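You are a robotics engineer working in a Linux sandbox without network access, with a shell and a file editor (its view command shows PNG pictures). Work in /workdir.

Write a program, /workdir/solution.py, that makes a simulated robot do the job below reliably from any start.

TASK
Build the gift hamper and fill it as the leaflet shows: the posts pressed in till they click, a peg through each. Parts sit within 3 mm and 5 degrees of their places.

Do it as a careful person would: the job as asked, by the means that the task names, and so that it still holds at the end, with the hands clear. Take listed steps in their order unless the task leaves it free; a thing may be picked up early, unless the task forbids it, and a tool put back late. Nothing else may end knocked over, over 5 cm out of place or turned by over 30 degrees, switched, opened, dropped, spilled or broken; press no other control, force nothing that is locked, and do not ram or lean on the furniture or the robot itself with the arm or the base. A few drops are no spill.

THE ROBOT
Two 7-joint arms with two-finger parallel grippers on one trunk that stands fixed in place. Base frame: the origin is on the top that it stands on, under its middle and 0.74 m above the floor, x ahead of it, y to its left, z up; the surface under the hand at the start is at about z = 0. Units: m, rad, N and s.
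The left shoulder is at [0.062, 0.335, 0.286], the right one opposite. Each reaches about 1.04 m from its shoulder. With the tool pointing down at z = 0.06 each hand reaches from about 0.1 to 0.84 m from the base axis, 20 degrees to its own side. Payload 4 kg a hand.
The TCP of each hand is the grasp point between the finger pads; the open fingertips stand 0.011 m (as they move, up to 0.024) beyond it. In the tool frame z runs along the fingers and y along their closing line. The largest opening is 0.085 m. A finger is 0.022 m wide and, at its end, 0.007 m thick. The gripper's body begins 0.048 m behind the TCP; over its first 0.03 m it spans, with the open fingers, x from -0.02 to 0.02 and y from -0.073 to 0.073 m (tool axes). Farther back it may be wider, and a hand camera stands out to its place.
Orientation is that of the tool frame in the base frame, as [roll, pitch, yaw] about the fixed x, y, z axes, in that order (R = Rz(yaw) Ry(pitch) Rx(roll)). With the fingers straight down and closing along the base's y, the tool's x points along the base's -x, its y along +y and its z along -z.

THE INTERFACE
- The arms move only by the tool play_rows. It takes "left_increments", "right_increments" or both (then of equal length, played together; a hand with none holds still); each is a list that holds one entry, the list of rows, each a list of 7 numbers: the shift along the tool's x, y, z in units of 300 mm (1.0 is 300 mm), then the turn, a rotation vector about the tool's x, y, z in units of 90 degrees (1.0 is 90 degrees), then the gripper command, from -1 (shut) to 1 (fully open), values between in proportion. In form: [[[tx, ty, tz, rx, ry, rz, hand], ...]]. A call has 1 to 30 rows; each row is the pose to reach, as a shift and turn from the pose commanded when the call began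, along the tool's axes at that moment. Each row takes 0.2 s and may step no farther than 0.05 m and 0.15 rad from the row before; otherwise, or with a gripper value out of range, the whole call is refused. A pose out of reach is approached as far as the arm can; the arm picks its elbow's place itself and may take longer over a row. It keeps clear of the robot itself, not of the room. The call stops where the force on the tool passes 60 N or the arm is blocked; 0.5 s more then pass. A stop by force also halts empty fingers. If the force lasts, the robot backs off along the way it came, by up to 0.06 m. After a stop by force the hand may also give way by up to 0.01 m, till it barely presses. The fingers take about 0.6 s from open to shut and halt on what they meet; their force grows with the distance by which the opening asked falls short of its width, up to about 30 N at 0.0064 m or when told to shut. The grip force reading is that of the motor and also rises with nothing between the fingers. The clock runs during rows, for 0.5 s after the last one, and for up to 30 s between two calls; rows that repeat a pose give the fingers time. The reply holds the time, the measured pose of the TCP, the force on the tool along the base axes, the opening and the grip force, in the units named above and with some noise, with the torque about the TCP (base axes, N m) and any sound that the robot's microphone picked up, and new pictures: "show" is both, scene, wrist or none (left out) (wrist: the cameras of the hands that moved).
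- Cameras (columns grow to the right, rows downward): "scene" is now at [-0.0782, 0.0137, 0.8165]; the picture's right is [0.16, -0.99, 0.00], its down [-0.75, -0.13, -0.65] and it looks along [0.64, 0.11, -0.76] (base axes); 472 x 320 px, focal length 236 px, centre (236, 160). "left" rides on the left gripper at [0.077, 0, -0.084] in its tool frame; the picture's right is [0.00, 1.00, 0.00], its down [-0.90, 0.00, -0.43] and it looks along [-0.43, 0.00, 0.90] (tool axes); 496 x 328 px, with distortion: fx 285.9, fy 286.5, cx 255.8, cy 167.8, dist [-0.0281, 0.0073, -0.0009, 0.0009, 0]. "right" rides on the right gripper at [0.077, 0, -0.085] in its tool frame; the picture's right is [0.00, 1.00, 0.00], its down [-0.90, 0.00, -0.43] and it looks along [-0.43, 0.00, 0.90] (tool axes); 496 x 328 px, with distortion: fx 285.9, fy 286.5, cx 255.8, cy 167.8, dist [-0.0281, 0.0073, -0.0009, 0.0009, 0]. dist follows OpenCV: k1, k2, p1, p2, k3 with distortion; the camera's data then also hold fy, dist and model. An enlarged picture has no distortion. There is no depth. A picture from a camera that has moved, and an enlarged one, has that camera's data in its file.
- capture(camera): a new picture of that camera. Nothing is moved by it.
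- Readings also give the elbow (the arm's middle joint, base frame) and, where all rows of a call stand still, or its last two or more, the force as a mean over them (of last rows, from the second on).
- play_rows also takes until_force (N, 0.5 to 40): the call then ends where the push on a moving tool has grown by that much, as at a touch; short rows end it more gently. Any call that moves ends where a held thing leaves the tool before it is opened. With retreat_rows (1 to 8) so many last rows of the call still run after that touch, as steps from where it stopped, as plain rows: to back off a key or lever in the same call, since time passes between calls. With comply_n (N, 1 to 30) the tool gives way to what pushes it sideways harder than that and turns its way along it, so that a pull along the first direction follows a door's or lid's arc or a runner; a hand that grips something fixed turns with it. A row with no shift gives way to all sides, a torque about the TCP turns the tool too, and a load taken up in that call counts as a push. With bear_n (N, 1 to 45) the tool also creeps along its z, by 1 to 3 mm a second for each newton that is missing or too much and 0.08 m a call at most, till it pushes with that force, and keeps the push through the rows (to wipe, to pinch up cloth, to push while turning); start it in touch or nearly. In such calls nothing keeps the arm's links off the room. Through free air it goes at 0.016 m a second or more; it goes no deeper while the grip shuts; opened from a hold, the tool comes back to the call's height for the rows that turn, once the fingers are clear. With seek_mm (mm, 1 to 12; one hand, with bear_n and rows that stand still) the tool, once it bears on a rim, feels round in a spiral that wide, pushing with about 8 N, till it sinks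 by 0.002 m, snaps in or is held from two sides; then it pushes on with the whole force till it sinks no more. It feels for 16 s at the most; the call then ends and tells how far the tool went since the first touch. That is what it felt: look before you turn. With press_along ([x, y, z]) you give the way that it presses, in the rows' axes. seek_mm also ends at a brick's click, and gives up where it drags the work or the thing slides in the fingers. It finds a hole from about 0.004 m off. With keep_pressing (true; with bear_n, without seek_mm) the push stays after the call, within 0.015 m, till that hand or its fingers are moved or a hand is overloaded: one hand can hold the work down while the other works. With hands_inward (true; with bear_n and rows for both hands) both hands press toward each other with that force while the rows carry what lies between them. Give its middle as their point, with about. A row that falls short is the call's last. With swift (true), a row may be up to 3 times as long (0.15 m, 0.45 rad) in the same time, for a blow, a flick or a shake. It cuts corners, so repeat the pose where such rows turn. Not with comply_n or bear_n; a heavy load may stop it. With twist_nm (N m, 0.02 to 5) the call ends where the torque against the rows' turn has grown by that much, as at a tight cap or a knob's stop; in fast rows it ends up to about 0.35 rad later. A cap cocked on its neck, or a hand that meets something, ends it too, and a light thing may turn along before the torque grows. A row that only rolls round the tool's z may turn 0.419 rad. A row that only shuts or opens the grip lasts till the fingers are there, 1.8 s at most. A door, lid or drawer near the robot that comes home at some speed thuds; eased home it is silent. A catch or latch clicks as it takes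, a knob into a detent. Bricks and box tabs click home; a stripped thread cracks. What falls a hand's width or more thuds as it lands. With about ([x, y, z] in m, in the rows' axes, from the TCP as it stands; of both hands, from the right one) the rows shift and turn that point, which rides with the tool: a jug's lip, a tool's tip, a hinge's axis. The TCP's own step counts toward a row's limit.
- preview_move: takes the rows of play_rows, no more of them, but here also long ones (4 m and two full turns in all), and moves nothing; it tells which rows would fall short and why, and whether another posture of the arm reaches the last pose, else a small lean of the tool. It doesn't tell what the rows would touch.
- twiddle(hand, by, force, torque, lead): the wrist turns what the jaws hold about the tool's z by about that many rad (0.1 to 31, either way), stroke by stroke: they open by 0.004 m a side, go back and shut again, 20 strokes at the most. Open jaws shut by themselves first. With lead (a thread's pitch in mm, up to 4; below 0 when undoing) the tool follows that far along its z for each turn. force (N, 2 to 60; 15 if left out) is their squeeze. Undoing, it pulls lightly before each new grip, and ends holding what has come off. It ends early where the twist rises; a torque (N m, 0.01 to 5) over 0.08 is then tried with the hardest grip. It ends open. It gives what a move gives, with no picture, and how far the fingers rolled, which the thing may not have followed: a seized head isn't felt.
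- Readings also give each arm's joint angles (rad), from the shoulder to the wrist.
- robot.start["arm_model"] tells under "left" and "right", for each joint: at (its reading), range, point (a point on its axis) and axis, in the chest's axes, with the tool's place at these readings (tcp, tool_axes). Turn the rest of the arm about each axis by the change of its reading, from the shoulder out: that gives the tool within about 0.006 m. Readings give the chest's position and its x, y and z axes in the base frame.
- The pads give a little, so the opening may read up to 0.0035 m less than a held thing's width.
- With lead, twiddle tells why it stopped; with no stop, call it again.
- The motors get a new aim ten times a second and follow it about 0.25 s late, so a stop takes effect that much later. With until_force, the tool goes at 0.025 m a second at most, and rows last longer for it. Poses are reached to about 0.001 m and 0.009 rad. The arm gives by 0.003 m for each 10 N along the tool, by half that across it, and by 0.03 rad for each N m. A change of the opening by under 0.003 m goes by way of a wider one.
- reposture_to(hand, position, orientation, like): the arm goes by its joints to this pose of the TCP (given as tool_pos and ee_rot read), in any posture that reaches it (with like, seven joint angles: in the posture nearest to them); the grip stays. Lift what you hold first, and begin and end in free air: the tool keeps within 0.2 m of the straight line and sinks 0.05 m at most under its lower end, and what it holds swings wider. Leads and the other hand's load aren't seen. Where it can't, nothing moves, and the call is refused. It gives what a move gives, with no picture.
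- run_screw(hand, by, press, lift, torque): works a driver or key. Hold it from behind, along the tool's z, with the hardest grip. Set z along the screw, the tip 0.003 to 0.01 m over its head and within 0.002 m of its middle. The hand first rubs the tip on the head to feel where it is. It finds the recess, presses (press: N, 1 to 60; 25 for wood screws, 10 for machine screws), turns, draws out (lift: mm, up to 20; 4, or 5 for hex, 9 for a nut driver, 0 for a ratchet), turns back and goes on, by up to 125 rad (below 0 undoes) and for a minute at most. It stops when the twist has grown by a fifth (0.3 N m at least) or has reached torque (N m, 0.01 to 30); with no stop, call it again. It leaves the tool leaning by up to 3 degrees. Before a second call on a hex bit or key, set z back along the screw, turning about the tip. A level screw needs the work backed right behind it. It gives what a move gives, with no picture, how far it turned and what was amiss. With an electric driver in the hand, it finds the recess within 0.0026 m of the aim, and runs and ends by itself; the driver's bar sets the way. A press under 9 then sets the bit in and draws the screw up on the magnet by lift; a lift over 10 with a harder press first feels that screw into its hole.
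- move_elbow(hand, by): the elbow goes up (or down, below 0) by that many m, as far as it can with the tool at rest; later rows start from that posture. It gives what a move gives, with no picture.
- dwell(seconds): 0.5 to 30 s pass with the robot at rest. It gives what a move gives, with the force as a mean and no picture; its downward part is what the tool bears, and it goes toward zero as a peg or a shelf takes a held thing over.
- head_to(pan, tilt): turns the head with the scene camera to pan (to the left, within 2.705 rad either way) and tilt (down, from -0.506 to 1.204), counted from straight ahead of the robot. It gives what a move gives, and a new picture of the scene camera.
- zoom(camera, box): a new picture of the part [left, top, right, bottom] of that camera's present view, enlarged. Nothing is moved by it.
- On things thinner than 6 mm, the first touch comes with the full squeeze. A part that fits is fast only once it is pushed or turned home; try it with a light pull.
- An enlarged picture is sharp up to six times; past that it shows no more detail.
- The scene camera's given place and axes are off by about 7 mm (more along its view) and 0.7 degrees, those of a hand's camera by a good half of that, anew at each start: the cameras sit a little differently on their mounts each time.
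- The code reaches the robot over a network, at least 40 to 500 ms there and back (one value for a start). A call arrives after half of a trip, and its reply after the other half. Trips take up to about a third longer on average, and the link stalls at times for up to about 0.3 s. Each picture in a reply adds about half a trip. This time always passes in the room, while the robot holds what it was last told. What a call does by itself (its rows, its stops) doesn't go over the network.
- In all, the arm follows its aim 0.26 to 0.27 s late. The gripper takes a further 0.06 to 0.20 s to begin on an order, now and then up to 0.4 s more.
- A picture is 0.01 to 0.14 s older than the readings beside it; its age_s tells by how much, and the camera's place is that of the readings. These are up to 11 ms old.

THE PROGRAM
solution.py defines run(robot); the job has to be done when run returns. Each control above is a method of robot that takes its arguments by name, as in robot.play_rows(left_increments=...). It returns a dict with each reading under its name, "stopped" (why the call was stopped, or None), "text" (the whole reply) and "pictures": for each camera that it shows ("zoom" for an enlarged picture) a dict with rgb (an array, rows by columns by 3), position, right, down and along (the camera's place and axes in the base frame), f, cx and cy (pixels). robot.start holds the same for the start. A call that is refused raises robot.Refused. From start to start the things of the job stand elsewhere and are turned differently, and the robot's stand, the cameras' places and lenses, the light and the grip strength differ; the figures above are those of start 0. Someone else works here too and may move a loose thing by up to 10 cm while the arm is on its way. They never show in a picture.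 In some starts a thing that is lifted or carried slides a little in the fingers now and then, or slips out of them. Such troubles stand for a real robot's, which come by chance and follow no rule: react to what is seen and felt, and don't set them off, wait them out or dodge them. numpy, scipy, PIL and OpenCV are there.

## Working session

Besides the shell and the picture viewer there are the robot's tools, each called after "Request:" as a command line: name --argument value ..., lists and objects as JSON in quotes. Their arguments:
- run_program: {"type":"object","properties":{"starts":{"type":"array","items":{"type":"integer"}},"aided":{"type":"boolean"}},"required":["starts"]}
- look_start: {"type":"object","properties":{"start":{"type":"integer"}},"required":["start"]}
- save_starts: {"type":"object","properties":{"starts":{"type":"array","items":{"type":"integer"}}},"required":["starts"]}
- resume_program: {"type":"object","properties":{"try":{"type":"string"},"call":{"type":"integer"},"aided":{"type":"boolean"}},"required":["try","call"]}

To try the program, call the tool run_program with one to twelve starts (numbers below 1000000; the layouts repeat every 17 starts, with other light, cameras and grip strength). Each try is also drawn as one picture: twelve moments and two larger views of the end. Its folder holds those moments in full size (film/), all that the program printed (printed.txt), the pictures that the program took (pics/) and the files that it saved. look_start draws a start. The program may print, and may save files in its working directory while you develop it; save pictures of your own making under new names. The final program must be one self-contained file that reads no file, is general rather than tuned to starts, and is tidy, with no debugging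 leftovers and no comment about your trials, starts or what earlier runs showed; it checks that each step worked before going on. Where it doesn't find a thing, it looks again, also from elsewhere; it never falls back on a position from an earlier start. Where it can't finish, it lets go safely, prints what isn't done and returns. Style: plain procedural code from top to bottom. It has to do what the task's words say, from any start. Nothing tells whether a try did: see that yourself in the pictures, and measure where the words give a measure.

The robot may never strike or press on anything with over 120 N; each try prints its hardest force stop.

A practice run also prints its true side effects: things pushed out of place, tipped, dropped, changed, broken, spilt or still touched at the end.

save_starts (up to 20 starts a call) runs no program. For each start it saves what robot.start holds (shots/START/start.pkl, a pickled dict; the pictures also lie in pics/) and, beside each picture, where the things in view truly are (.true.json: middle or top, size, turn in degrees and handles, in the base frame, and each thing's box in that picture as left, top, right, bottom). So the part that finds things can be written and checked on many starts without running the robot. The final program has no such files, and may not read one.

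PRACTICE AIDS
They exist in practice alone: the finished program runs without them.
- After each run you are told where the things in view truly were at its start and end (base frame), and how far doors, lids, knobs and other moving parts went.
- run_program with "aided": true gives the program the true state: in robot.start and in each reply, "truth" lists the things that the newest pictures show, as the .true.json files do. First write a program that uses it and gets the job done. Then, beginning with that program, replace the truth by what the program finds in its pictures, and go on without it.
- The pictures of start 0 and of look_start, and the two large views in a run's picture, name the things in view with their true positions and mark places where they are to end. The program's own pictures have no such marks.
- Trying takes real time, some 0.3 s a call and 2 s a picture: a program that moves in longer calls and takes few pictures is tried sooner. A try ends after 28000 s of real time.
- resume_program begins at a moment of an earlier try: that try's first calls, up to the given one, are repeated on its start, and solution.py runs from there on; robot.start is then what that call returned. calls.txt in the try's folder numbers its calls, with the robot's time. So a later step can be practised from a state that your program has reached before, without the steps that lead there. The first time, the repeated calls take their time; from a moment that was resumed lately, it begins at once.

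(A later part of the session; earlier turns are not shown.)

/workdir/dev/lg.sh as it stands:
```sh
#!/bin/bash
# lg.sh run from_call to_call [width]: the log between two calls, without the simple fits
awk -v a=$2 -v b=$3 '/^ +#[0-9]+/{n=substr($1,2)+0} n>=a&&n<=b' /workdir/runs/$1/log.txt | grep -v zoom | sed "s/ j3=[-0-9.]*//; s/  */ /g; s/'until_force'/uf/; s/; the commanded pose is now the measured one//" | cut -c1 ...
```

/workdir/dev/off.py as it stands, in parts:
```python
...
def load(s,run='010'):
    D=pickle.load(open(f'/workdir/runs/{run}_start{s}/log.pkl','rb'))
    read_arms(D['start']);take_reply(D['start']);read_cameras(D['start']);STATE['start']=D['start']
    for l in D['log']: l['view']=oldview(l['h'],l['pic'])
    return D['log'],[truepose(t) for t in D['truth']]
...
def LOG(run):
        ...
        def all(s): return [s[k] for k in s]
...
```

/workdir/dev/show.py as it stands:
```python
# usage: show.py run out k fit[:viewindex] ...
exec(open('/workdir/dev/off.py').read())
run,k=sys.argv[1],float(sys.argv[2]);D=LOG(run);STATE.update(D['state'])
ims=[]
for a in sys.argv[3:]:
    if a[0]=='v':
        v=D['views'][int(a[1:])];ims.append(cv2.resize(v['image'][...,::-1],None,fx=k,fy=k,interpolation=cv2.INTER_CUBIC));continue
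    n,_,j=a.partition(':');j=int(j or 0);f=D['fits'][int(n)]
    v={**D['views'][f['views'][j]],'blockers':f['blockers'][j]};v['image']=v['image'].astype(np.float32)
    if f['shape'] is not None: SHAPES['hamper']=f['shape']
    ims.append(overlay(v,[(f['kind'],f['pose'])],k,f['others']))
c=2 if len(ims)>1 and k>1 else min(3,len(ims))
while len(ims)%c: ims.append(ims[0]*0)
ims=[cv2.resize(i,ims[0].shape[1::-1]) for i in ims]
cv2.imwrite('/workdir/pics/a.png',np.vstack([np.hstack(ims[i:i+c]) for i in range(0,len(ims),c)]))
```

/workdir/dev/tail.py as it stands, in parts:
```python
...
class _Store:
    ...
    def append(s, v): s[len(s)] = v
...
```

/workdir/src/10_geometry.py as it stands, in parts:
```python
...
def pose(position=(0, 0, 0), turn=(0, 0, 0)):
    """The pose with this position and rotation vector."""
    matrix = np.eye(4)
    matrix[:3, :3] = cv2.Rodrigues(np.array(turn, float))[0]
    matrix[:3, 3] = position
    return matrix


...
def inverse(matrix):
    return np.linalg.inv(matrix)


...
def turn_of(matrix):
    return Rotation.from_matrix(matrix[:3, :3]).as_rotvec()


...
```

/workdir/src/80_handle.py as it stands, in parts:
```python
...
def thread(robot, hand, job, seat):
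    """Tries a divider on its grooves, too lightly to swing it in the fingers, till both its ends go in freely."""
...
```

```bash
cd /workdir; grep -n "STEP\|SETBACK\|LOCATE\| > take\|missing" runs/020_start111/log.txt | cut -c1-175 | head -24; dev/lg.sh 020_start111 88 150 175 | grep -v "fit\[.*divider v" | grep -A40 "STEP 2" | head -48
```

```text
32:STEP 0 deep tray call 31 cpu 31
40: > take deep tray left cost=0.0 open=26 grasp=[  0.   -59.    63.05] [3141.6    0.     0. ] cpu 31
122:STEP 1 long divider call 72 cpu 35
129: > take long divider left cost=0.0 open=13 grasp=[ 0.  0. 39.] [   0.  3141.6    0. ] cpu 35
239:STEP 2 short divider call 139 cpu 39
247: > take short divider left cost=0.4 open=13 grasp=[-17.   0.  39.] [   0.  3141.6    0. ] cpu 39
269: ! SETBACK in take the fingers met something before the short divider
271:  missing before ['short divider']
289: LOCATE[0] short divider v[167, 169, 173, 176] merit=0.305 middle [733.2 124.4  32.4] z-row [-0.05 -0.28  0.96]
298: ! SETBACK in look_round a move was stopped: stopped in row 4 (left hand): the arm was blocked (forearm on something outside); the commanded pose is now the measured one
299: ! SETBACK in hunt a move was stopped: stopped in row 4 (left hand): the arm was blocked (forearm on something outside); the commanded pose is now the measured one
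300: ! SETBACK in survey a move was stopped: stopped in row 4 (left hand): the arm was blocked (forearm on something outside); the commanded pose is now the measured one
301: ! SETBACK in recover a move was stopped: stopped in row 4 (left hand): the arm was blocked (forearm on something outside); the commanded pose is now the measured one
303:  missing before ['short divider']
324: LOCATE[1] short divider v[189, 191, 195, 198, 201] merit=0.184 middle [734.1 127.   28.8] z-row [0.1  0.24 0.97]
333: ! SETBACK in look_round a move was stopped: stopped in row 5 (left hand): the arm was blocked (forearm on something outside); the commanded pose is now the measured one
334: ! SETBACK in hunt a move was stopped: stopped in row 5 (left hand): the arm was blocked (forearm on something outside); the commanded pose is now the measured one
335: ! SETBACK in survey a move was stopped: stopped in row 5 (left hand): the arm was blocked (forearm on something outside); the commanded pose is now the measured one
336: ! SETBACK in recover a move was stopped: stopped in row 5 (left hand): the arm was blocked (forearm on something outside); the commanded pose is now the measured one
338:  missing before ['short divider']
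356: LOCATE[2] short divider v[214, 216, 220, 223] merit=0.311 middle [734.7 126.1  27.3] z-row [-0.01  0.28  0.96]
365: ! SETBACK in look_round a move was stopped: stopped in row 4 (left hand): the arm was blocked (forearm on something outside); the commanded pose is now the measured one
366: ! SETBACK in hunt a move was stopped: stopped in row 4 (left hand): the arm was blocked (forearm on something outside); the commanded pose is now the measured one
367: ! SETBACK in survey a move was stopped: stopped in row 4 (left hand): the arm was blocked (forearm on something outside); the commanded pose is now the measured one
STEP 2 short divider call 139 cpu 39
 > choose short divider cpu 39
 > overview cpu 39
 #140 t=314 l n=11 [508.4 76.1 176.8] F [0.4, -0.3, -0.5] T [0.03, -0.02, -0.02] o=84.8/0
 #141 t=316 l n=10 [592.3 131.4 199.3] F [0.0, 0.0, -0.5] T [-0.01, -0.01, 0.0] o=84.8/0
 #142 t=318 l move_elbow {'by': 0.1} [592.2 131.5 199.6] F [0.5, 0.6, 0.4] T [-0.02, -0.04, -0.01] o=84.8/0 left hand out of reach, approached as far as the arm can: row 1
 fit[57] hamper v[143] su=0.94 col=1.00 d=[ 0.33 -0.23 -0.26] [-1.6 0.4 0.2] at [551.2 134.1 -0.3]
 > take short divider left cost=0.4 open=13 grasp=[-17. 0. 39.] [ 0. 3141.6 0. ] cpu 39
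 #144 t=321 l n=1 [592.1 131.4 199.3] F [-0.5, -0.1, 0.2] T [0.02, 0.02, 0.01] o=13.0/0
 #145 t=323 l n=16 [625.2 130.2 183.9] F [0.7, -0.3, 0.0] T [0.02, 0.02, -0.03] o=13.0/0 left hand out of reach, approached as far as the arm can: row 4 (row 4: joint 6, 7 at 
 #146 t=325 l move_elbow {'by': 0.1} [625.3 130.1 184.3] F [0.3, -0.1, -0.6] T [0.01, 0.0, -0.01] o=13.0/0 left hand out of reach, approached as far as the arm can: row 1
 #148 t=326 l n=12 [625.2 130.5 183.1] F [0.0, 1.0, -0.6] T [0.03, 0.0, -0.01] o=13.0/0 left hand out of reach, approached as far as the arm can: row 1 (row 1: joint 7 at its 
 #150 t=328 l n=12 [625.2 130.5 183.2] F [0.1, -0.1, 0.1] T [-0.03, 0.02, 0.02] o=13.0/0 left hand out of reach, approached as far as the arm can: row 1 (row 1: joint 7 at its
```

```bash
cd /workdir; awk '/^STEP 17/{p=1} p' runs/020_start122/log.txt | grep "STEP\|SETBACK\|LOCATE\| > take\|missing\|set_down" | cut -c1-175 | head -40
```

```text
STEP 17 peg call 1296 cpu 140
 > take peg right cost=0.5 open=21 grasp=[-20.     0.    25.32] [3141.6    0.     0. ] cpu 142
STEP 18 peg call 1330 cpu 149
 > take peg right cost=1.8 open=53 grasp=[-0.    8.76 26.01] [ 2001.7 -2001.7   405.8] cpu 153
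 ! SETBACK in take the fingers did not close on the peg
 ! SETBACK in choose the fingers did not close on the peg
  missing before ['peg']
 LOCATE[1] peg v[1345, 1347, 1350, 1352] merit=0.269 middle [ 817.6 -241.2    6.3] z-row [-0.07 -0.38 -0.92]
  missing after []
STEP 18 peg call 1367 cpu 165
 > take peg right cost=1.8 open=53 grasp=[-0.   21.51 13.26] [1497.4 1497.4 -992.7] cpu 169
 ! SETBACK in take the fingers did not close on the peg
 ! SETBACK in choose the fingers did not close on the peg
  missing before ['peg']
 LOCATE[2] peg v[1382, 1384, 1387, 1389, 1391] merit=0.108 middle [ 509.6 -433.5    2.8] z-row [-0.02 -0.99 -0.13]
 LOCATE[3] peg v[1394, 1396, 1398, 1401] merit=0.197 middle [ 402.3 -435.4    1.6] z-row [ 0.01 -0.45  0.89]
 LOCATE[4] peg v[1403, 1406, 1410, 1414] merit=0.030 middle [ 833.2 -226.8   -7.3] z-row [0.02 0.98 0.2 ]
  missing after ['peg']
STEP 18 peg call 1414 cpu 200
 ! SETBACK in choose no peg was found
  missing before ['peg']
 LOCATE[5] peg v[1416, 1418, 1421, 1423] merit=0.131 middle [597.  153.6 120.5] z-row [ 0.03 -1.   -0.09]
 LOCATE[6] peg v[1425, 1428, 1430, 1433] merit=0.140 middle [591.7 163.7 107. ] z-row [-0.06  0.74  0.67]
 LOCATE[7] peg v[1437, 1440, 1445, 1449] merit=0.001 middle [ 743.2 -355.2    1.8] z-row [ 0.02  1.   -0.01]
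  missing after []
STEP 18 peg call 1449 cpu 231
 ! SETBACK in choose no way was found to bring the peg to its place
  missing before []
 LOCATE[8] peg v[1451, 1453, 1456, 1458, 1460] merit=0.120 middle [ 511.8 -433.     4.7] z-row [ 0.08 -0.99  0.13]
 LOCATE[9] peg v[1463, 1465, 1467, 1470] merit=0.216 middle [ 396.1 -435.4    2.1] z-row [-0.01 -0.91  0.42]
 LOCATE[10] peg v[1473, 1475, 1479, 1481] merit=0.150 middle [593.4 163.4 106.3] z-row [ 0.    0.56 -0.83]
  missing after []
STEP 18 peg call 1481 cpu 310
 > take peg right cost=1.8 open=53 grasp=[-0.    8.76 26.01] [ 2001.7 -2001.7   405.8] cpu 314
 ! SETBACK in take the peg is not where it was
 ! SETBACK in choose the peg is not where it was
  missing before ['peg']
 LOCATE[11] peg v[1491, 1493, 1496, 1498] merit=0.118 middle [597.2 161.4 121.1] z-row [0.07 0.99 0.11]
 LOCATE[12] peg v[1500, 1502, 1504, 1507] merit=0.150 middle [592.1 161.3 105.9] z-row [ 0.02  0.78 -0.62]
 LOCATE[13] peg v[1510, 1512] merit=0.189 middle [ 393.1 -539.4   27.3] z-row [-0.99  0.15 -0.04]
```

```bash
cd /workdir; for s in 103 110 122 124 126; do grep "^STEP" runs/020_start$s/log.txt | awk '{for(i=1;i<=NF;i++)if($i=="call")c=$(i+1); if(NR>1)printf "%s:%d ", p, c-q; p=$2;q=c}'; echo; done; awk '/^STEP 13/{p=1} p{print} /> recover/{if(p)exit}' runs/020_start122/log.txt | grep -v zoom | sed "s/ j3=[-0-9.]*//; s/  */ /g; s/'until_force'/uf/" | cut -c1-150 | awk '/aim_at_seat/{p=1} p' | grep -v "move_elbow\|fit.*lid" | head -70
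```

```text
0:37 1:38 2:41 3:29 4:30 5:34 6:31 7:40 8:38 9:49 10:34 11:32 12:32 13:61 14:42 15:65 16:55 17:35 
0:43 1:37 2:59 3:30 4:31 5:32 6:32 7:39 8:72 9:65 10:34 11:30 12:22 12:32 13:42 14:45 15:37 16:57 17:36 
0:36 1:385 1:43 2:48 3:31 4:30 5:32 6:34 7:42 8:208 9:61 10:34 11:31 12:35 13:61 13:34 14:42 15:36 16:42 17:34 18:37 18:47 18:35 18:32 18:31 18:32 18:36 
0:40 1:37 2:68 3:31 4:31 5:32 6:32 7:38 8:73 9:133 10:31 11:32 12:31 13:35 14:45 15:35 16:53 17:35 
0:27 0:54 1:135 2:41 3:31 4:31 5:34 6:32 7:38 8:331 9:48 10:31 11:32 12:32 13:51 14:42 15:41 16:62 17:36 
 > aim_at_seat lid cpu 97
 #1099 t=2019 r n=17 [535.1 114.5 181.1] F [0.6, 0.6, -2.0] T [0.0, 0.02, 0.01] o=18.5/40
 LOAD moved 0.0mm 0mrad [ 0.02 0.01 -0. ] [-0.2 0.3 0. ]
 #1101 t=2022 r n=4 [539. 113.9 146.4] F [-0.2, -0.5, -2.4] T [0.0, -0.02, -0.02] o=18.5/40
 LOAD moved 0.0mm 0mrad [ 0.01 0. -0.01] [ 0.1 -0.1 -0. ]
 fit[448] hamper v[1086, 1100, 1102] su=0.81 col=1.00 d=[0.05 0.05 0.23] [0.7 2.7 0.3] at [538.1 115.1 0.2]
 fit[449] shallow tray v[1086, 1100, 1102] su=0.92 col=0.83 d=[ 0.06 -0.02 0.09] [-0. 0.2 -0.4] at [538. 114.5 65.3]
 #1103 t=2025 r n=2 [538.1 113. 144.1] F [-0.4, -0.1, -1.6] T [0.03, 0.01, 0.03] o=18.5/40
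 #1104 t=2026 r n=2 [537.9 114.3 144.9] F [-0.5, 0.2, -1.5] T [0.0, 0.01, -0.02] o=18.5/40
 #1105 t=2028 r n=2 [538.1 115. 145.5] F [0.0, 0.7, -2.5] T [-0.01, 0.01, 0.0] o=18.5/40
 #1106 t=2029 r n=2 [538.6 113.9 145.3] F [-0.3, 0.2, -1.4] T [0.0, -0.01, -0.02] o=18.5/40
 #1107 t=2030 r n=2 [538.4 115.1 144.6] F [0.3, 0.1, -1.8] T [-0.01, -0.01, 0.0] o=18.5/40
 lined up [0.4 0.38 0.2 ] [-1.7 1.1 0. ]
 > enter lid cpu 98
 #1108 t=2032 r n=5 {uf: 3} [538. 115. 139.2] F [0.5, -0.3, -1.7] T [0.02, -0.04, 0.02] o=18.5/39
 > push_home lid cpu 98
 #1109 t=2034 r n=2 {uf: 6} [538.2 114.9 137.6] F [0.1, -0.4, -2.2] T [0.05, 0.02, 0.0] o=18.5/40
 > ease_in cpu 98
 LOAD moved 0.0mm 1mrad [0.01 0.01 0. ] [ 0.1 -0.4 0.3]
 > let_go cpu 99
 #1111 t=2036 r n=1 [538.2 114.9 137.6] F [-0.6, 0.4, 0.0] T [0.01, -0.01, 0.0] o=21.4/0
 #1112 t=2038 r n=5 [537.8 115.1 197.3] F [0.6, -0.1, -1.0] T [0.01, -0.02, -0.02] o=21.4/0
 > look_round cpu 99
 #1113 t=2042 r n=14 [507.2 105.1 241.6] F [-0.2, 0.8, -0.4] T [0.01, -0.01, 0.0] o=21.4/0
 #1114 t=2044 r n=1 [507.3 105.2 241.4] F [-0.8, 0.3, 0.4] T [-0.03, -0.01, 0.01] o=85.4/0
 #1116 t=2048 r n=10 [401.4 183.3 245.5] F [0.8, -0.2, 0.3] T [0.0, 0.03, 0.0] o=85.4/0
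 #1118 t=2053 r n=10 [489.4 51.2 219. ] F [-0.3, -0.1, 0.4] T [0.02, -0.03, 0.0] o=85.4/0
 #1120 t=2058 r n=16 [419.2 273.8 314.8] F [0.0, 0.8, 0.9] T [0.0, 0.01, 0.05] o=85.4/0
 #1121 t=2062 r n=15 [548.9 121.3 245. ] F [-0.5, -0.6, -0.5] T [0.0, 0.02, -0.03] o=85.4/0
 fit[453] hamper v[1115] su=0.88 col=1.00 d=[-1.06 0.01 0.02] [ 0. -0.1 0.3] at [538.1 114. 0. ]
 fit[454] hamper v[1119] su=0.58 col=1.00 d=[-0.54 0.09 -0.13] [ 0.5 -0.7 -0.8] at [538.1 113.5 -0.1]
 fit[455] hamper v[1122] su=0.63 col=1.00 d=[-0.89 0.65 -0.35] [-0.4 0.5 1.9] at [537.5 113.1 -0.4]
 fit[456] hamper v[1115, 1119, 1122] su=0.68 col=1.00 d=[-0.27 -0.07 -0.5 ] [-0.3 0.5 -1. ] at [538.2 113.8 -0.5]
 SEATED lid miss=2.8 [ 2.59 -0.97 -0.04] [ 0.5 0.4 -0.3]
 > recover cpu 102
```

```bash
cd /workdir; export OMP_NUM_THREADS=1 OPENBLAS_NUM_THREADS=1; grep "fit\[45[3-9]\]\|fit\[46[0-4]\]" runs/020_start122/log.txt | cut -c1-150; python3 dev/show.py 020_start122 1.4 453 454 457:0 457:1
```

```text
  fit[453] hamper v[1115] su=0.88 col=1.00 d=[-1.06  0.01  0.02] [ 0.  -0.1  0.3] at [538.1 114.    0. ]
  fit[454] hamper v[1119] su=0.58 col=1.00 d=[-0.54  0.09 -0.13] [ 0.5 -0.7 -0.8] at [538.1 113.5  -0.1]
  fit[455] hamper v[1122] su=0.63 col=1.00 d=[-0.89  0.65 -0.35] [-0.4  0.5  1.9] at [537.5 113.1  -0.4]
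  fit[456] hamper v[1115, 1119, 1122] su=0.68 col=1.00 d=[-0.27 -0.07 -0.5 ] [-0.3  0.5 -1. ] at [538.2 113.8  -0.5]
  fit[457] lid v[1115, 1119, 1122] su=0.82 col=0.93 d=[ 2.59 -0.97 -0.04] [ 0.5  0.4 -0.3] at [539.  115.6 100.5]
  fit[458] lid v[1115, 1119, 1122] su=0.85 col=0.93 d=[ 2.66 -0.96 -1.96] [ 4.6  2.2 -0.1] at [539.  115.6 100.5]
  fit[459] lid v[1115, 1119, 1122] su=0.85 col=0.93 d=[ 2.9  -0.97 -2.06] [3.  7.7 0.2] at [539.  115.9 100.4]
  fit[460] lid v[1119, 1122, 1115] su=0.83 col=0.94 d=[ 3.23 -0.93 -1.92] [ 2.4  6.9 -0.1] at [538.9 116.2 100.6]
  fit[461] lid v[1119, 1122, 1115] su=0.83 col=0.94 d=[ 3.27 -0.92 -1.94] [0.6 6.3 0.3] at [538.9 116.2 100.6]
  fit[462] lid v[1122, 1115, 1119] su=0.87 col=0.92 d=[ 3.3  -1.02 -1.95] [ 9.2  6.3 -0.4] at [539.  116.3 100.5]
  fit[463] lid v[1122, 1115, 1119] su=0.89 col=0.92 d=[ 3.31 -1.06 -2.04] [ 7.4  5.3 -0.3] at [539.1 116.3 100.5]
  fit[464] hamper v[1135] su=0.39 col=1.00 d=[-0.46 -1.87  0.65] [ 0.1 -0.7  1.5] at [538.8 115.6   0.6]
```

View /workdir/pics/a.png

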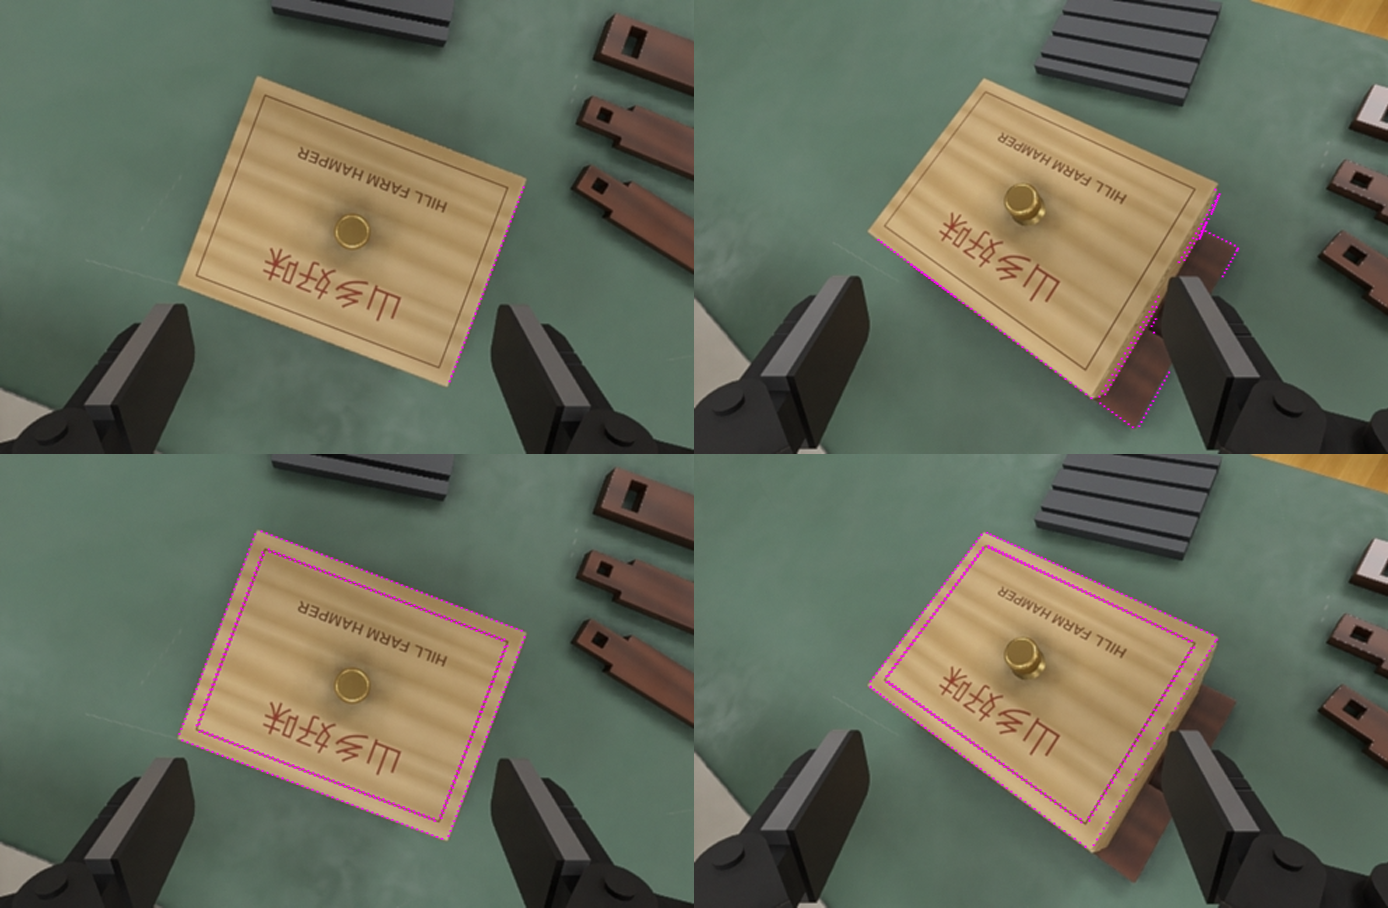

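```bash
cd /workdir; show(){ awk -v s="^STEP $2 " '$0~s{p=1} p{print} /> let_go|> recover/{if(p)exit}' runs/$1/log.txt | grep "until_force\|lined\|LOAD\|> aim\|fit.*tray\|> thread\|SETBACK" | sed "s/ j3=[-0-9.]*//; s/  */ /g; s/{'until_force': \([0-9.]*\)}/uf\1/; s/stopped in row \([0-9]*\).*/S\1/; s/t=[0-9]* //; s/ o=[0-9./]*//" | cut -c1-130 | awk '/aim_at/{p=1} p' | head -$3; }; show 020_start122 1 52; echo; show 020_start126 8 30
```

```text
 > aim_at_seat long divider cpu 36
 LOAD moved 0.2mm 2mrad [ 0.08 -0.15 0.01] [-1.2 -0.2 -1.6]
 LOAD moved 0.0mm 0mrad [ 0.01 0.01 -0. ] [ 0.2 -0. -0.3]
 fit[43] deep tray v[70, 83, 85] su=0.96 col=0.92 d=[ 0.02 -0.01 -0. ] [-0.1 -0.4 0. ] at [537. 115.4 11. ]
 lined up [-0.17 0.3 0.3 ] [1.5 0.3 2.7]
 > thread long divider cpu 37
 #90 l n=28 uf7 [529.2 114.4 108.8] F [0.4, -0.3, -0.2] T [-0.04, 0.04, 0.02] S18
 lined up [ 0.04 -0.2 0.4 ] [ 0.2 -0.2 3.7]
 #99 l n=12 uf1.5 [536.6 115.2 107.6] F [0.6, 0.0, 0.5] T [-0.06, -0.01, 0.02]
 lined up [ 0.52 0.51 -0.3 ] [-1.8 -1.2 1.7]
 #110 l n=15 uf1.5 [537.4 115. 107.5] F [0.5, 0.8, -0.7] T [0.03, 0.02, -0.06] S13
 lined up [ 0.12 0.29 -0.1 ] [-1.8 -1.2 2.7]
 #119 l n=14 uf1.5 [537.4 114.8 107.4] F [0.5, -0.2, -0.2] T [0.0, 0.01, 0.01] S13
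 lined up [0.13 0.21 0.8 ] [ 0.2 -1.2 1.7]
 #123 l n=11 uf1.5 [536.5 116.2 107.1] F [0.4, 0.0, 1.4] T [-0.03, -0.02, 0.02]
 lined up [0.31 0.41 0.8 ] [ 2.4 -0.2 5.7]
 #134 l n=11 uf1.5 [537.6 116. 107.9] F [0.1, -0.3, 0.5] T [0.06, 0.02, 0.05] S8
 lined up [ 0.14 0.1 -0.2 ] [ 2.3 -0.2 -3.3]
 #141 l n=14 uf1.5 [536.6 115.2 107.2] F [0.5, 0.8, -1.0] T [-0.02, -0.01, -0.03] S12
 lined up [ 0.23 0. -0.5 ] [ 2.1 -0.2 -1.3]
 #148 l n=15 uf1.5 [536.7 115.6 107. ] F [0.1, -0.6, 0.1] T [-0.03, 0.0, 0.04] S12
 lined up [-0.18 0.39 0.2 ] [ 5.4 0.8 -3.3]
 #157 l n=13 uf1.5 [537.3 114.6 107.7] F [0.0, 0.1, 0.9] T [-0.04, 0.01, 0.0] S12
 > aim_at_seat long divider cpu 37
 LOAD moved 0.2mm 1mrad [0.16 0.05 0.06] [-0.8 -0.1 -0.4]
 LOAD moved 0.0mm 0mrad [-0.01 0.01 -0. ] [ 0.2 0. -0. ]
 fit[51] deep tray v[70, 160, 162] su=0.96 col=0.92 d=[ 0.01 0.01 -0.01] [ 0.1 -0.3 0.4] at [536.9 115.3 10.8]
 lined up [ 0.41 -0.12 0.31] [-2.3 -0.9 -4.8]
 > thread long divider cpu 38
 #165 l n=29 uf7 [529.3 116.2 109.1] F [-0.1, 0.5, 1.1] T [-0.09, -0.02, -0.03] S18
 lined up [-0.1 -0.02 -0.1 ] [ 0.3 -2. -4.8]
 #171 l n=14 uf1.5 [537. 114.9 107.8] F [0.4, 0.4, 1.0] T [0.0, -0.01, -0.02] S10
 lined up [-0.3 -0.33 0.4 ] [ 0.3 -4. 4.2]
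 #182 l n=13 uf1.5 [537.2 115. 107.3] F [-0.4, 0.5, 0.0] T [0.0, 0.03, 0.0] S10
 lined up [ 0.09 0.08 -0.7 ] [-1.7 -7. -3.8]
 #192 l n=16 uf1.5 [536.1 113.4 108.5] F [-0.2, 0.4, -0.3] T [-0.03, 0.02, -0.02] S7
 lined up [-0.09 -0.41 -0.4 ] [-1.7 -2. -2.8]
 #203 l n=15 uf1.5 [537.6 114.6 108. ] F [0.0, 0.0, 0.3] T [-0.02, 0.01, -0.03] S9
 lined up [ 0.19 -0.31 0.3 ] [-1.7 -2. -2.8]
 #211 l n=13 uf1.5 [537.5 114.9 107.5] F [-0.1, 0.7, 0.8] T [-0.03, 0.0, -0.01] S11
 lined up [ 0.21 -0.01 -0. ] [-1.7 -2. -3.8]
 #218 l n=14 uf1.5 [535.8 116. 107.9] F [1.0, -0.1, 0.4] T [-0.02, -0.04, -0.04] S9
 lined up [-0.01 -0.02 0.1 ] [-0.7 -0. 4.2]
 #221 l n=14 uf1.5 [537.8 114.6 108.7] F [-0.1, -0.1, 0.1] T [0.06, -0.03, 0.02] S8
 lined up [-0.41 0.07 -0. ] [0.3 1. 2.2]
 #227 l n=14 uf1.5 [536.9 114.6 107.9] F [0.0, 0.6, 0.3] T [-0.02, -0.02, -0.04] S13
 > aim_at_seat long divider cpu 38
 LOAD moved 0.1mm 1mrad [-0.05 0.02 0.11] [-1.3 -0.2 -0.2]
 LOAD moved 0.0mm 0mrad [0. 0.01 0.02] [ 0.4 -0. -0. ]
 fit[59] deep tray v[70, 230, 232] su=0.96 col=0.92 d=[ 0.01 0.02 -0.01] [ 0.3 -0.3 0.5] at [536.7 115.2 10.8]
 lined up [-0.57 -0.02 -0.11] [ 0.8 3. -4.1]
 > thread long divider cpu 39

 > aim_at_seat plain divider cpu 90
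 LOAD moved 0.1mm 0mrad [ 0.09 -0. 0.02] [0.2 0.1 0.2]
 LOAD moved 0.0mm 0mrad [-0. -0.01 -0. ] [-0.2 -0. 0.1]
 fit[267] shallow tray v[456, 469, 471] su=0.90 col=0.93 d=[-0.01 0.05 -0.01] [ 0. -0.1 0.1] at [512.5 133.5 65.2]
 lined up [-0.61 0.04 0.05] [ 0.1 3.2 -2.2]
 > thread plain divider cpu 91
 #475 l n=28 uf7 [513.7 100.1 142. ] F [0.9, -0.6, 0.1] T [-0.01, -0.01, 0.01] S19
 lined up [-0.1 0.31 0.1 ] [-1.8 -0.9 -2.2]
 #483 l n=14 uf1.5 [512.7 106.5 142.1] F [0.3, -0.2, 0.1] T [-0.01, 0.03, 0.03] S7
 lined up [ 0.23 -0.27 0.1 ] [-0.8 -0.9 -2.2]
 #490 l n=13 uf1.5 [513.9 108.7 140.5] F [0.4, 0.6, 0.0] T [-0.01, -0.04, 0.05] S8
 lined up [ 0.11 0.24 -0.7 ] [ 0.4 -0.9 -4.2]
 #496 l n=16 uf1.5 [514.8 107.4 141.6] F [0.3, 0.3, 0.3] T [-0.04, 0.02, -0.02] S8
 lined up [ 0.06 -0.81 0.1 ] [-1.7 -0.9 4.8]
 #507 l n=14 uf1.5 [512.3 108.3 141.1] F [1.2, 0.4, 1.1] T [-0.02, -0.03, 0.04] S11
 lined up [0.12 0.42 0.3 ] [-1.8 0.1 -1.2]
 #517 l n=13 uf1.5 [514.1 108.9 140.6] F [0.1, 0.7, 0.8] T [0.02, -0.04, 0.02] S13
 lined up [0.19 0.03 1.6 ] [ 0.4 0.1 -1.2]
 #520 l n=8 uf1.5 [514. 108.2 141. ] F [-0.6, -0.5, 0.0] T [0.01, -0.02, 0.01] S6
 lined up [0.01 0.21 0.1 ] [-0.7 0.1 0.8]
 #523 l n=13 uf1.5 [512.7 108. 141.3] F [0.2, 0.3, 0.5] T [0.0, 0.0, 0.01] S9
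 lined up [-0.27 -0.3 0.2 ] [ 0.4 0.1 -2.2]
 #533 l n=13 uf1.5 [514.1 107.6 141.5] F [-0.1, 0.2, -0.6] T [0.0, 0.0, 0.0] S13
 > aim_at_seat plain divider cpu 91
 LOAD moved 0.1mm 0mrad [-0.01 0.02 0.05] [ 0. 0.2 -0.1]
 LOAD moved 0.0mm 0mrad [ 0. -0.02 0. ] [-0.2 -0. 0.1]
 fit[275] shallow tray v[456, 536, 538] su=0.92 col=0.93 d=[-0.02 0.07 0. ] [ 0.2 0.3 -0.4] at [512.7 133.2 65.1]
 lined up [ 0.05 -0.47 0.37] [-1.6 0.4 3.9]
 > thread plain divider cpu 92
 #541 l n=28 uf7 [514.4 100.6 142. ] F [-0.7, -0.1, 1.1] T [0.02, -0.05, 0.01] S17
```

```bash
cd /workdir; export OMP_NUM_THREADS=1 OPENBLAS_NUM_THREADS=1; cat > dev/t28.py <<'E'
exec(open('/workdir/dev/off.py').read())
R=[]
for run in sys.argv[1:]:
    try: D=LOG(run)
    except Exception: continue
    calls=D['calls'].all() if hasattr(D['calls'],'all') else D['calls'];del D
    P=lambda r,h: pose(r[h+'_tool_pos'],Rotation.from_euler('xyz',r[h+'_ee_rot']).as_rotvec())
    for k,(name,kw,r) in enumerate(calls[:-3]):
        if kw.get('until_force')==7 and r['stopped']:
            h='left' if 'left_increments' in kw else 'right';rim=P(r,h)[2,3]
            row=np.array(calls[k+2][1].get(h+'_increments',[[[0]*7]])[0][-1]);nom=P(calls[k+1][2],h)@pose(row[:3]*0.3,row[3:6]*np.pi/2)
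            tries=[];j=k+2;ok=False
            while j<len(calls) and calls[j][1].get('until_force') not in (7,5,3):
                if calls[j][1].get('until_force')==1.5:
                    d=inverse(nom)@P(calls[j][2],h);tries.append((*(d[:2,3]*1000),turn_of(d)[2]*1000,(P(calls[j][2],h)[2,3]-rim)*1000,bool(calls[j][2]['stopped'])))
                if calls[j][1].get('until_force')==3.5:
                    ok=True;d=inverse(nom)@P(calls[j][2],h);end=(*(d[:2,3]*1000),turn_of(d)[2]*1000,(P(calls[j][2],h)[2,3]-rim)*1000);break
                j+=1
            R.append((run,k,h,ok,tries,end if ok else None))
pickle.dump(R,open('/tmp/thread.pkl','wb'))
E
python3 dev/t28.py 019_start10{0,1,2,4,5,6,7,8,9} 020_start{103,110,122,124,126}; python3 - <<'E'
import pickle,numpy as np
np.set_printoptions(suppress=True,linewidth=200,precision=1)
R=pickle.load(open('/tmp/thread.pkl','rb'))
print('tries to success',np.bincount([len(t) for *_,ok,t,e in R if ok]),'failed rounds',[(r[4:],k) for r,k,h,ok,t,e in R if not ok])
S=np.array([t[-1] for *_,ok,t,e in R if ok]);F=np.array([x for *_,ok,t,e in R for x in (t[:-1] if ok else t)])
print('success',len(S),S.mean(0),S.std(0));print('fail',len(F),F.mean(0),F.std(0))
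print('succ z',np.sort(S[:,3]),S[:,4].mean());print('fail z unstopped',np.sort(F[F[:,4]==0,3]));print('fail z stopped',np.percentile(F[F[:,4]==1,3],[0,10,25,50,75,90,100]))
for r,k,h,ok,t,e in R:
    if ok and len(t)>2: print(r[4:],k,h[0],len(t),np.array(t[-1][:4]),np.array(e))
E
```

```text
tries to success [ 0 23 14  6  3  4  5  0  1] failed rounds [('start101', 45), ('start102', 132), ('start102', 366), ('start105', 122), ('start105', 185), ('start109', 54), ('start109', 136), ('start122', 61), ('start122', 134), ('start122', 201), ('start122', 278), ('start122', 338), ('start122', 622), ('start122', 668), ('start122', 712), ('start124', 331), ('start126', 96), ('start126', 366), ('start126', 430), ('start126', 495), ('start126', 564)]
success 56 [ 0.  -0.2 -0.3 -2.8  0.3] [0.5 0.4 2.4 0.6 0.5]
fail 251 [ 0.   0.1  0.1 -1.1  1. ] [0.6 0.5 4.  0.5 0.2]
succ z [-3.9 -3.8 -3.7 -3.7 -3.7 -3.6 -3.6 -3.5 -3.5 -3.5 -3.5 -3.4 -3.4 -3.4 -3.3 -3.3 -3.2 -3.1 -3.1 -3.  -2.9 -2.9 -2.9 -2.8 -2.8 -2.8 -2.7 -2.7 -2.6 -2.6 -2.5 -2.5 -2.5 -2.4 -2.4 -2.4 -2.3 -2.3 -2.3
 -2.2 -2.2 -2.2 -2.2 -2.2 -2.2 -2.2 -2.2 -2.2 -2.1 -2.1 -2.  -2.  -2.  -2.  -2.  -2. ] 0.2857142857142857
fail z unstopped [-1.9 -1.9 -1.9 -1.9 -1.7 -1.7 -1.5 -1.2]
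fail z stopped [-2.1 -1.7 -1.4 -1.1 -0.7 -0.4  0.4]
start100 89 l 4 [-0.4  0.  -2.4 -3.2] [ -0.3   0.   -2.4 -49.9]
start101 119 l 8 [ 0.1 -0.1 -7.2 -3.1] [  0.1   0.5  -5.2 -49.8]
start101 438 l 3 [-0.  -0.3  2.8 -2.9] [  0.1  -0.3   1.8 -31.9]
start102 408 l 5 [-0.2 -0.4  0.4 -2. ] [  0.   -1.2   0.4 -32. ]
start105 52 l 6 [ 0.7 -0.9  1.3 -2.7] [  0.1  -0.4   1.3 -50.4]
start105 468 l 5 [ 0.2 -1.1 -0.2 -2.5] [ -3.   -0.9  -2.2 -31.9]
start105 532 l 6 [-0.5 -0.9 -0.2 -3.4] [ -7.1   0.   -0.2 -32. ]
start107 94 l 4 [-0.5 -0.3 -0.7 -2.2] [ -1.1   0.3  -0.7 -50.1]
start108 312 l 3 [ 0.6  0.1  4.5 -2.4] [  0.5  -0.2   4.5 -32. ]
start109 232 l 5 [-0.3 -0.4 -4.7 -3.1] [  0.3  -0.5  -5.6 -49.8]
start103 266 l 3 [-0.3 -0.4 -2.5 -2.9] [  0.4   0.3  -2.5 -31.8]
start110 95 l 4 [-0.5  0.2 -2.9 -3.5] [  0.   -0.   -2.9 -50.3]
start110 266 l 5 [ 0.8 -0.9  1.8 -2.2] [  0.9  -0.7  -0.2 -31.6]
start110 329 l 3 [ 0.8  0.1  2.1 -2.2] [ 0.3  0.1  2.1 -4. ]
start122 815 l 3 [ 0.5  0.  -2.4 -2. ] [ -6.4  -0.   -4.4 -31.8]
start124 90 l 6 [-0.5  0.7  2.8 -3.6] [  0.5   0.9   2.8 -50.2]
start124 267 l 6 [ 1.   0.7 -0.1 -2. ] [ 0.8  0.8  1.  -2.5]
start124 387 l 6 [-0.4  0.5 -3.2 -2.5] [ -0.4   0.8  -3.2 -32.4]
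start126 630 l 3 [ 0.3 -0.3 -0.3 -2. ] [-0.1 -0.3 -0.3 -2.8]
```

```bash
cd /workdir && wc -l src/* && cat src/10_geometry* src/20_arm*
```

```text
    90 src/10_geometry.py
   159 src/20_arm.py
   166 src/30_shapes.py
   274 src/40_vision.py
    83 src/50_finding.py
   104 src/55_detect.py
   178 src/57_locate.py
   122 src/60_clear.py
   269 src/65_plan.py
    38 src/68_steps.py
   306 src/70_sight.py
   304 src/80_handle.py
   155 src/90_main.py
  2248 total
"""Builds the gift hamper of the leaflet and fills it.

Every part is found in the wrist cameras' pictures by fitting the edges of its shape, is gripped,
measured again in the hand, set into its place by sight and feel, and checked there.
Poses are 4 x 4 matrices in the base frame, in metres; the parts' drawings are in millimetres.
"""
import itertools

import cv2
import numpy as np
from scipy.optimize import linear_sum_assignment
from scipy.spatial.transform import Rotation

MM = 0.001
HANDS = ("left", "right")
UP = np.array([0.0, 0.0, 1.0])
STATE = {}  # the robot's last reply, the arms' and cameras' models, and what is known of the parts


class Setback(Exception):
    """A step did not work; it may be tried again."""


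# ---------------------------------------------------------------- poses

def pose(position=(0, 0, 0), turn=(0, 0, 0)):
    """The pose with this position and rotation vector."""
    matrix = np.eye(4)
    matrix[:3, :3] = cv2.Rodrigues(np.array(turn, float))[0]
    matrix[:3, 3] = position
    return matrix


def flat(x, y, z=0.0, yaw=0.0):
    return pose((x, y, z), (0, 0, yaw))


def inverse(matrix):
    return np.linalg.inv(matrix)


def apply(matrix, points):
    return np.asarray(points) @ matrix[:3, :3].T + matrix[:3, 3]


def turn_of(matrix):
    return Rotation.from_matrix(matrix[:3, :3]).as_rotvec()


def yaw_of(matrix):
    return np.arctan2(matrix[1, 0], matrix[0, 0])


def moved(matrix, shift):
    """The same pose, shifted along the base's axes."""
    return pose(shift) @ matrix


def raised(matrix, height):
    return moved(matrix, height * UP)


def apart(first, second):
    """The distance and the angle between two poses."""
    return norm(first[:3, 3] - second[:3, 3]), norm(turn_of(inverse(first) @ second))


def between(start, end, part):
    """The pose this part of the way from the start to the end."""
    return moved(start @ pose(turn=part * turn_of(inverse(start) @ end)), part * (end - start)[:3, 3])


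def norm(vector, axis=None):
    return np.linalg.norm(vector, axis=axis)


def unit(vector):
    return vector / norm(vector)


def about(point, turn):
    """The turn about this point."""
    return pose(point, turn) @ pose(-np.asarray(point))


def pointing_down(position, yaw=0.0, lean=0.0):
    """A tool pose with the camera on the side that yaw points to; lean swings the fingers that way."""
    return flat(*position, yaw) @ pose(turn=(0, -lean, 0)) @ np.diag([1.0, -1.0, -1.0, 1.0])


# ---------------------------------------------------------------- the arms' kinematics

WRIST = 0.3095  # from the wrist's bending joint to the TCP
REACH = 0.728  # from the shoulder to that joint, with the elbow still a little bent


def read_arms(start):
    chest = np.array(start["chest position"])
    for hand in HANDS:
        model = start["arm_model"][hand]
        axes = np.array(model["axis"])
        tcp = pose(chest + model["tcp"], Rotation.from_matrix(np.transpose(model["tool_axes"])).as_rotvec())
        STATE[hand] = {"at": np.array(model["at"]), "range": np.array(model["range"]), "tcp": tcp,
                       "points": chest + model["point"], "axes": axes / norm(axes, 1)[:, None],
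                       "asked": 0.0853, "held": None, "mount": np.eye(4)}


def forward(hand, angles):
    """The tool's pose, and each joint's point and axis, at these joint angles."""
    arm = STATE[hand]
    turn, shift, points, axes = np.eye(3), np.zeros(3), [], []
    for point, axis, change in zip(arm["points"], arm["axes"], angles - arm["at"]):
        points.append(turn @ point + shift)
        axes.append(turn @ axis)
        turn = turn @ cv2.Rodrigues(axis * change)[0]
        shift = points[-1] - turn @ point
    whole = np.eye(4)
    whole[:3, :3], whole[:3, 3] = turn, shift
    return whole @ arm["tcp"], np.array(points), np.array(axes)


def stretch(hand, target):
    """How far the wrist is from the shoulder when the tool is at the target."""
    return norm(apply(target, (0, 0, -WRIST)) - STATE[hand]["points"][1])


def posture(hand, target):
    """Joint angles with the elbow up that put the tool at the target, or None."""
    if not 0.3 < stretch(hand, target) < REACH:
        return None
    arm = STATE[hand]
    wrist = apply(target, (0, 0, -WRIST)) - arm["points"][1]
    angles = np.array([np.arctan2(wrist[1], wrist[0]) * arm["axes"][0][2], 0.7, 0.0, 1.3, 0.0, 1.1, 0.0])
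    now, _, axes = forward(hand, angles)
    angles[6] = turn_of(target @ inverse(now)) @ axes[6]
    for _ in range(40):
        now, points, axes = forward(hand, angles)
        error = np.r_[target[:3, 3] - now[:3, 3], 0.3 * turn_of(target @ inverse(now))]
        if norm(error) < 0.5 * MM:
            angles[6] = (angles[6] + np.pi) % (2 * np.pi) - np.pi
            inside = np.minimum(angles - arm["range"][:, 0], arm["range"][:, 1] - angles)
            return angles if inside.min() > 0.12 and abs(angles[6]) < 2.75 and angles[5] > 0.15 else None
        jacobian = np.vstack([np.cross(axes, now[:3, 3] - points).T, 0.3 * axes.T])
        jacobian[:, 2] = 0
        step = jacobian.T @ np.linalg.solve(jacobian @ jacobian.T + 2e-5 * np.eye(6), error)
        angles = angles + step * min(1.0, 0.4 / np.abs(step).max())
    return None


# ---------------------------------------------------------------- moving

FULL_OPENING = 0.0853


def reading(hand, name):
    return np.array(STATE["reply"][hand + "_" + name])


def take_reply(reply):
    STATE["reply"] = reply
    STATE["clicked"] = STATE.get("clicked") or any(sound in str(reply.get("heard")) for sound in ("snap", "click"))
    for hand in HANDS:
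        turn = Rotation.from_euler("xyz", reading(hand, "ee_rot")).as_rotvec()
        STATE[hand]["tool"] = pose(reading(hand, "tool_pos"), turn)
    return reply


def tool(hand):
    return STATE[hand]["tool"]


def other_hand(hand):
    return HANDS[1 - HANDS.index(hand)]


def load_pose(hand):
    return tool(hand) @ STATE[hand]["in hand"]


def holding_at(hand, place):
    """The tool's pose that has the held part at this pose."""
    return place @ inverse(STATE[hand]["in hand"])


def tip_length(opening):
    """How far the fingertips stand beyond the TCP."""
    return np.interp(opening, (0.0, 0.012, 0.0211, 0.032, 0.0425, 0.053, 0.0642, 0.075, 0.0853),
                     (23.9, 24.2, 24.1, 23.3, 22.1, 20.3, 18.0, 14.8, 10.8)) * MM


def play(robot, hand, poses, **options):
    """Plays these tool poses as rows; returns the last reply."""
    back = inverse(tool(hand))
    grip = 2 * STATE[hand]["asked"] / FULL_OPENING - 1
    rows = [[*map(float, (back @ p)[:3, 3] / 0.3), *map(float, turn_of(back @ p) / (np.pi / 2)), float(grip)]
            for p in poses]
    reply = take_reply(robot.play_rows(**{hand + "_increments": [rows]}, **options))
    for holder in HANDS:
        part, slipped = STATE[holder]["held"], holder == hand and "left the tool" in str(reply["stopped"])
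        if part and (slipped or reading(holder, "opening") < 0.0015):
            STATE[holder]["held"] = None
            lose(part, load_pose(holder))
            set_opening(robot, holder, STATE[holder]["width"])
            raise Setback(f"the {part['kind']} slipped out of the fingers")
    return reply


def lose(part, place):
    """Notes that the part may lie anyhow near this pose."""
    part.update({"pose": None, "lost at": place})


def line(start, end, step=0.03):
    """The rows of a straight move."""
    count = int(np.max(np.divide(apart(start, end), (step, 0.13)))) + 1
    return [between(start, end, part) for part in np.arange(1, count + 1) / count]


def follow(robot, hand, rows):
    """Plays any number of rows through free air."""
    for first in range(0, len(rows), 28):
        ahead = rows[first:first + 28]
        reply = play(robot, hand, (line(tool(hand), ahead[0], 0.045) + ahead[1:])[:30])
        if reply["stopped"]:
            raise Setback("a move was stopped: " + reply["stopped"])


def shift_to(robot, hand, target):
    follow(robot, hand, line(tool(hand), target, 0.015) + [target])


def raise_elbow(robot, hand):
    """The arm lets its elbow sink as it goes; the plans count on an elbow that is up."""
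    if abs(reading(hand, "joint angles")[2]) > 0.45:
        take_reply(robot.move_elbow(hand=hand, by=0.1))


def repose(robot, hand, target):
    """Takes the arm to the target by its joints, into the posture with the elbow up."""
    take_reply(robot.reposture_to(hand=hand, position=target[:3, 3].tolist(), like=posture(hand, target).tolist(),
                                  orientation=Rotation.from_matrix(target[:3, :3]).as_euler("xyz").tolist()))


def set_opening(robot, hand, opening):
    if opening != STATE[hand]["asked"]:
        STATE[hand]["asked"] = opening
        play(robot, hand, [tool(hand)])
```

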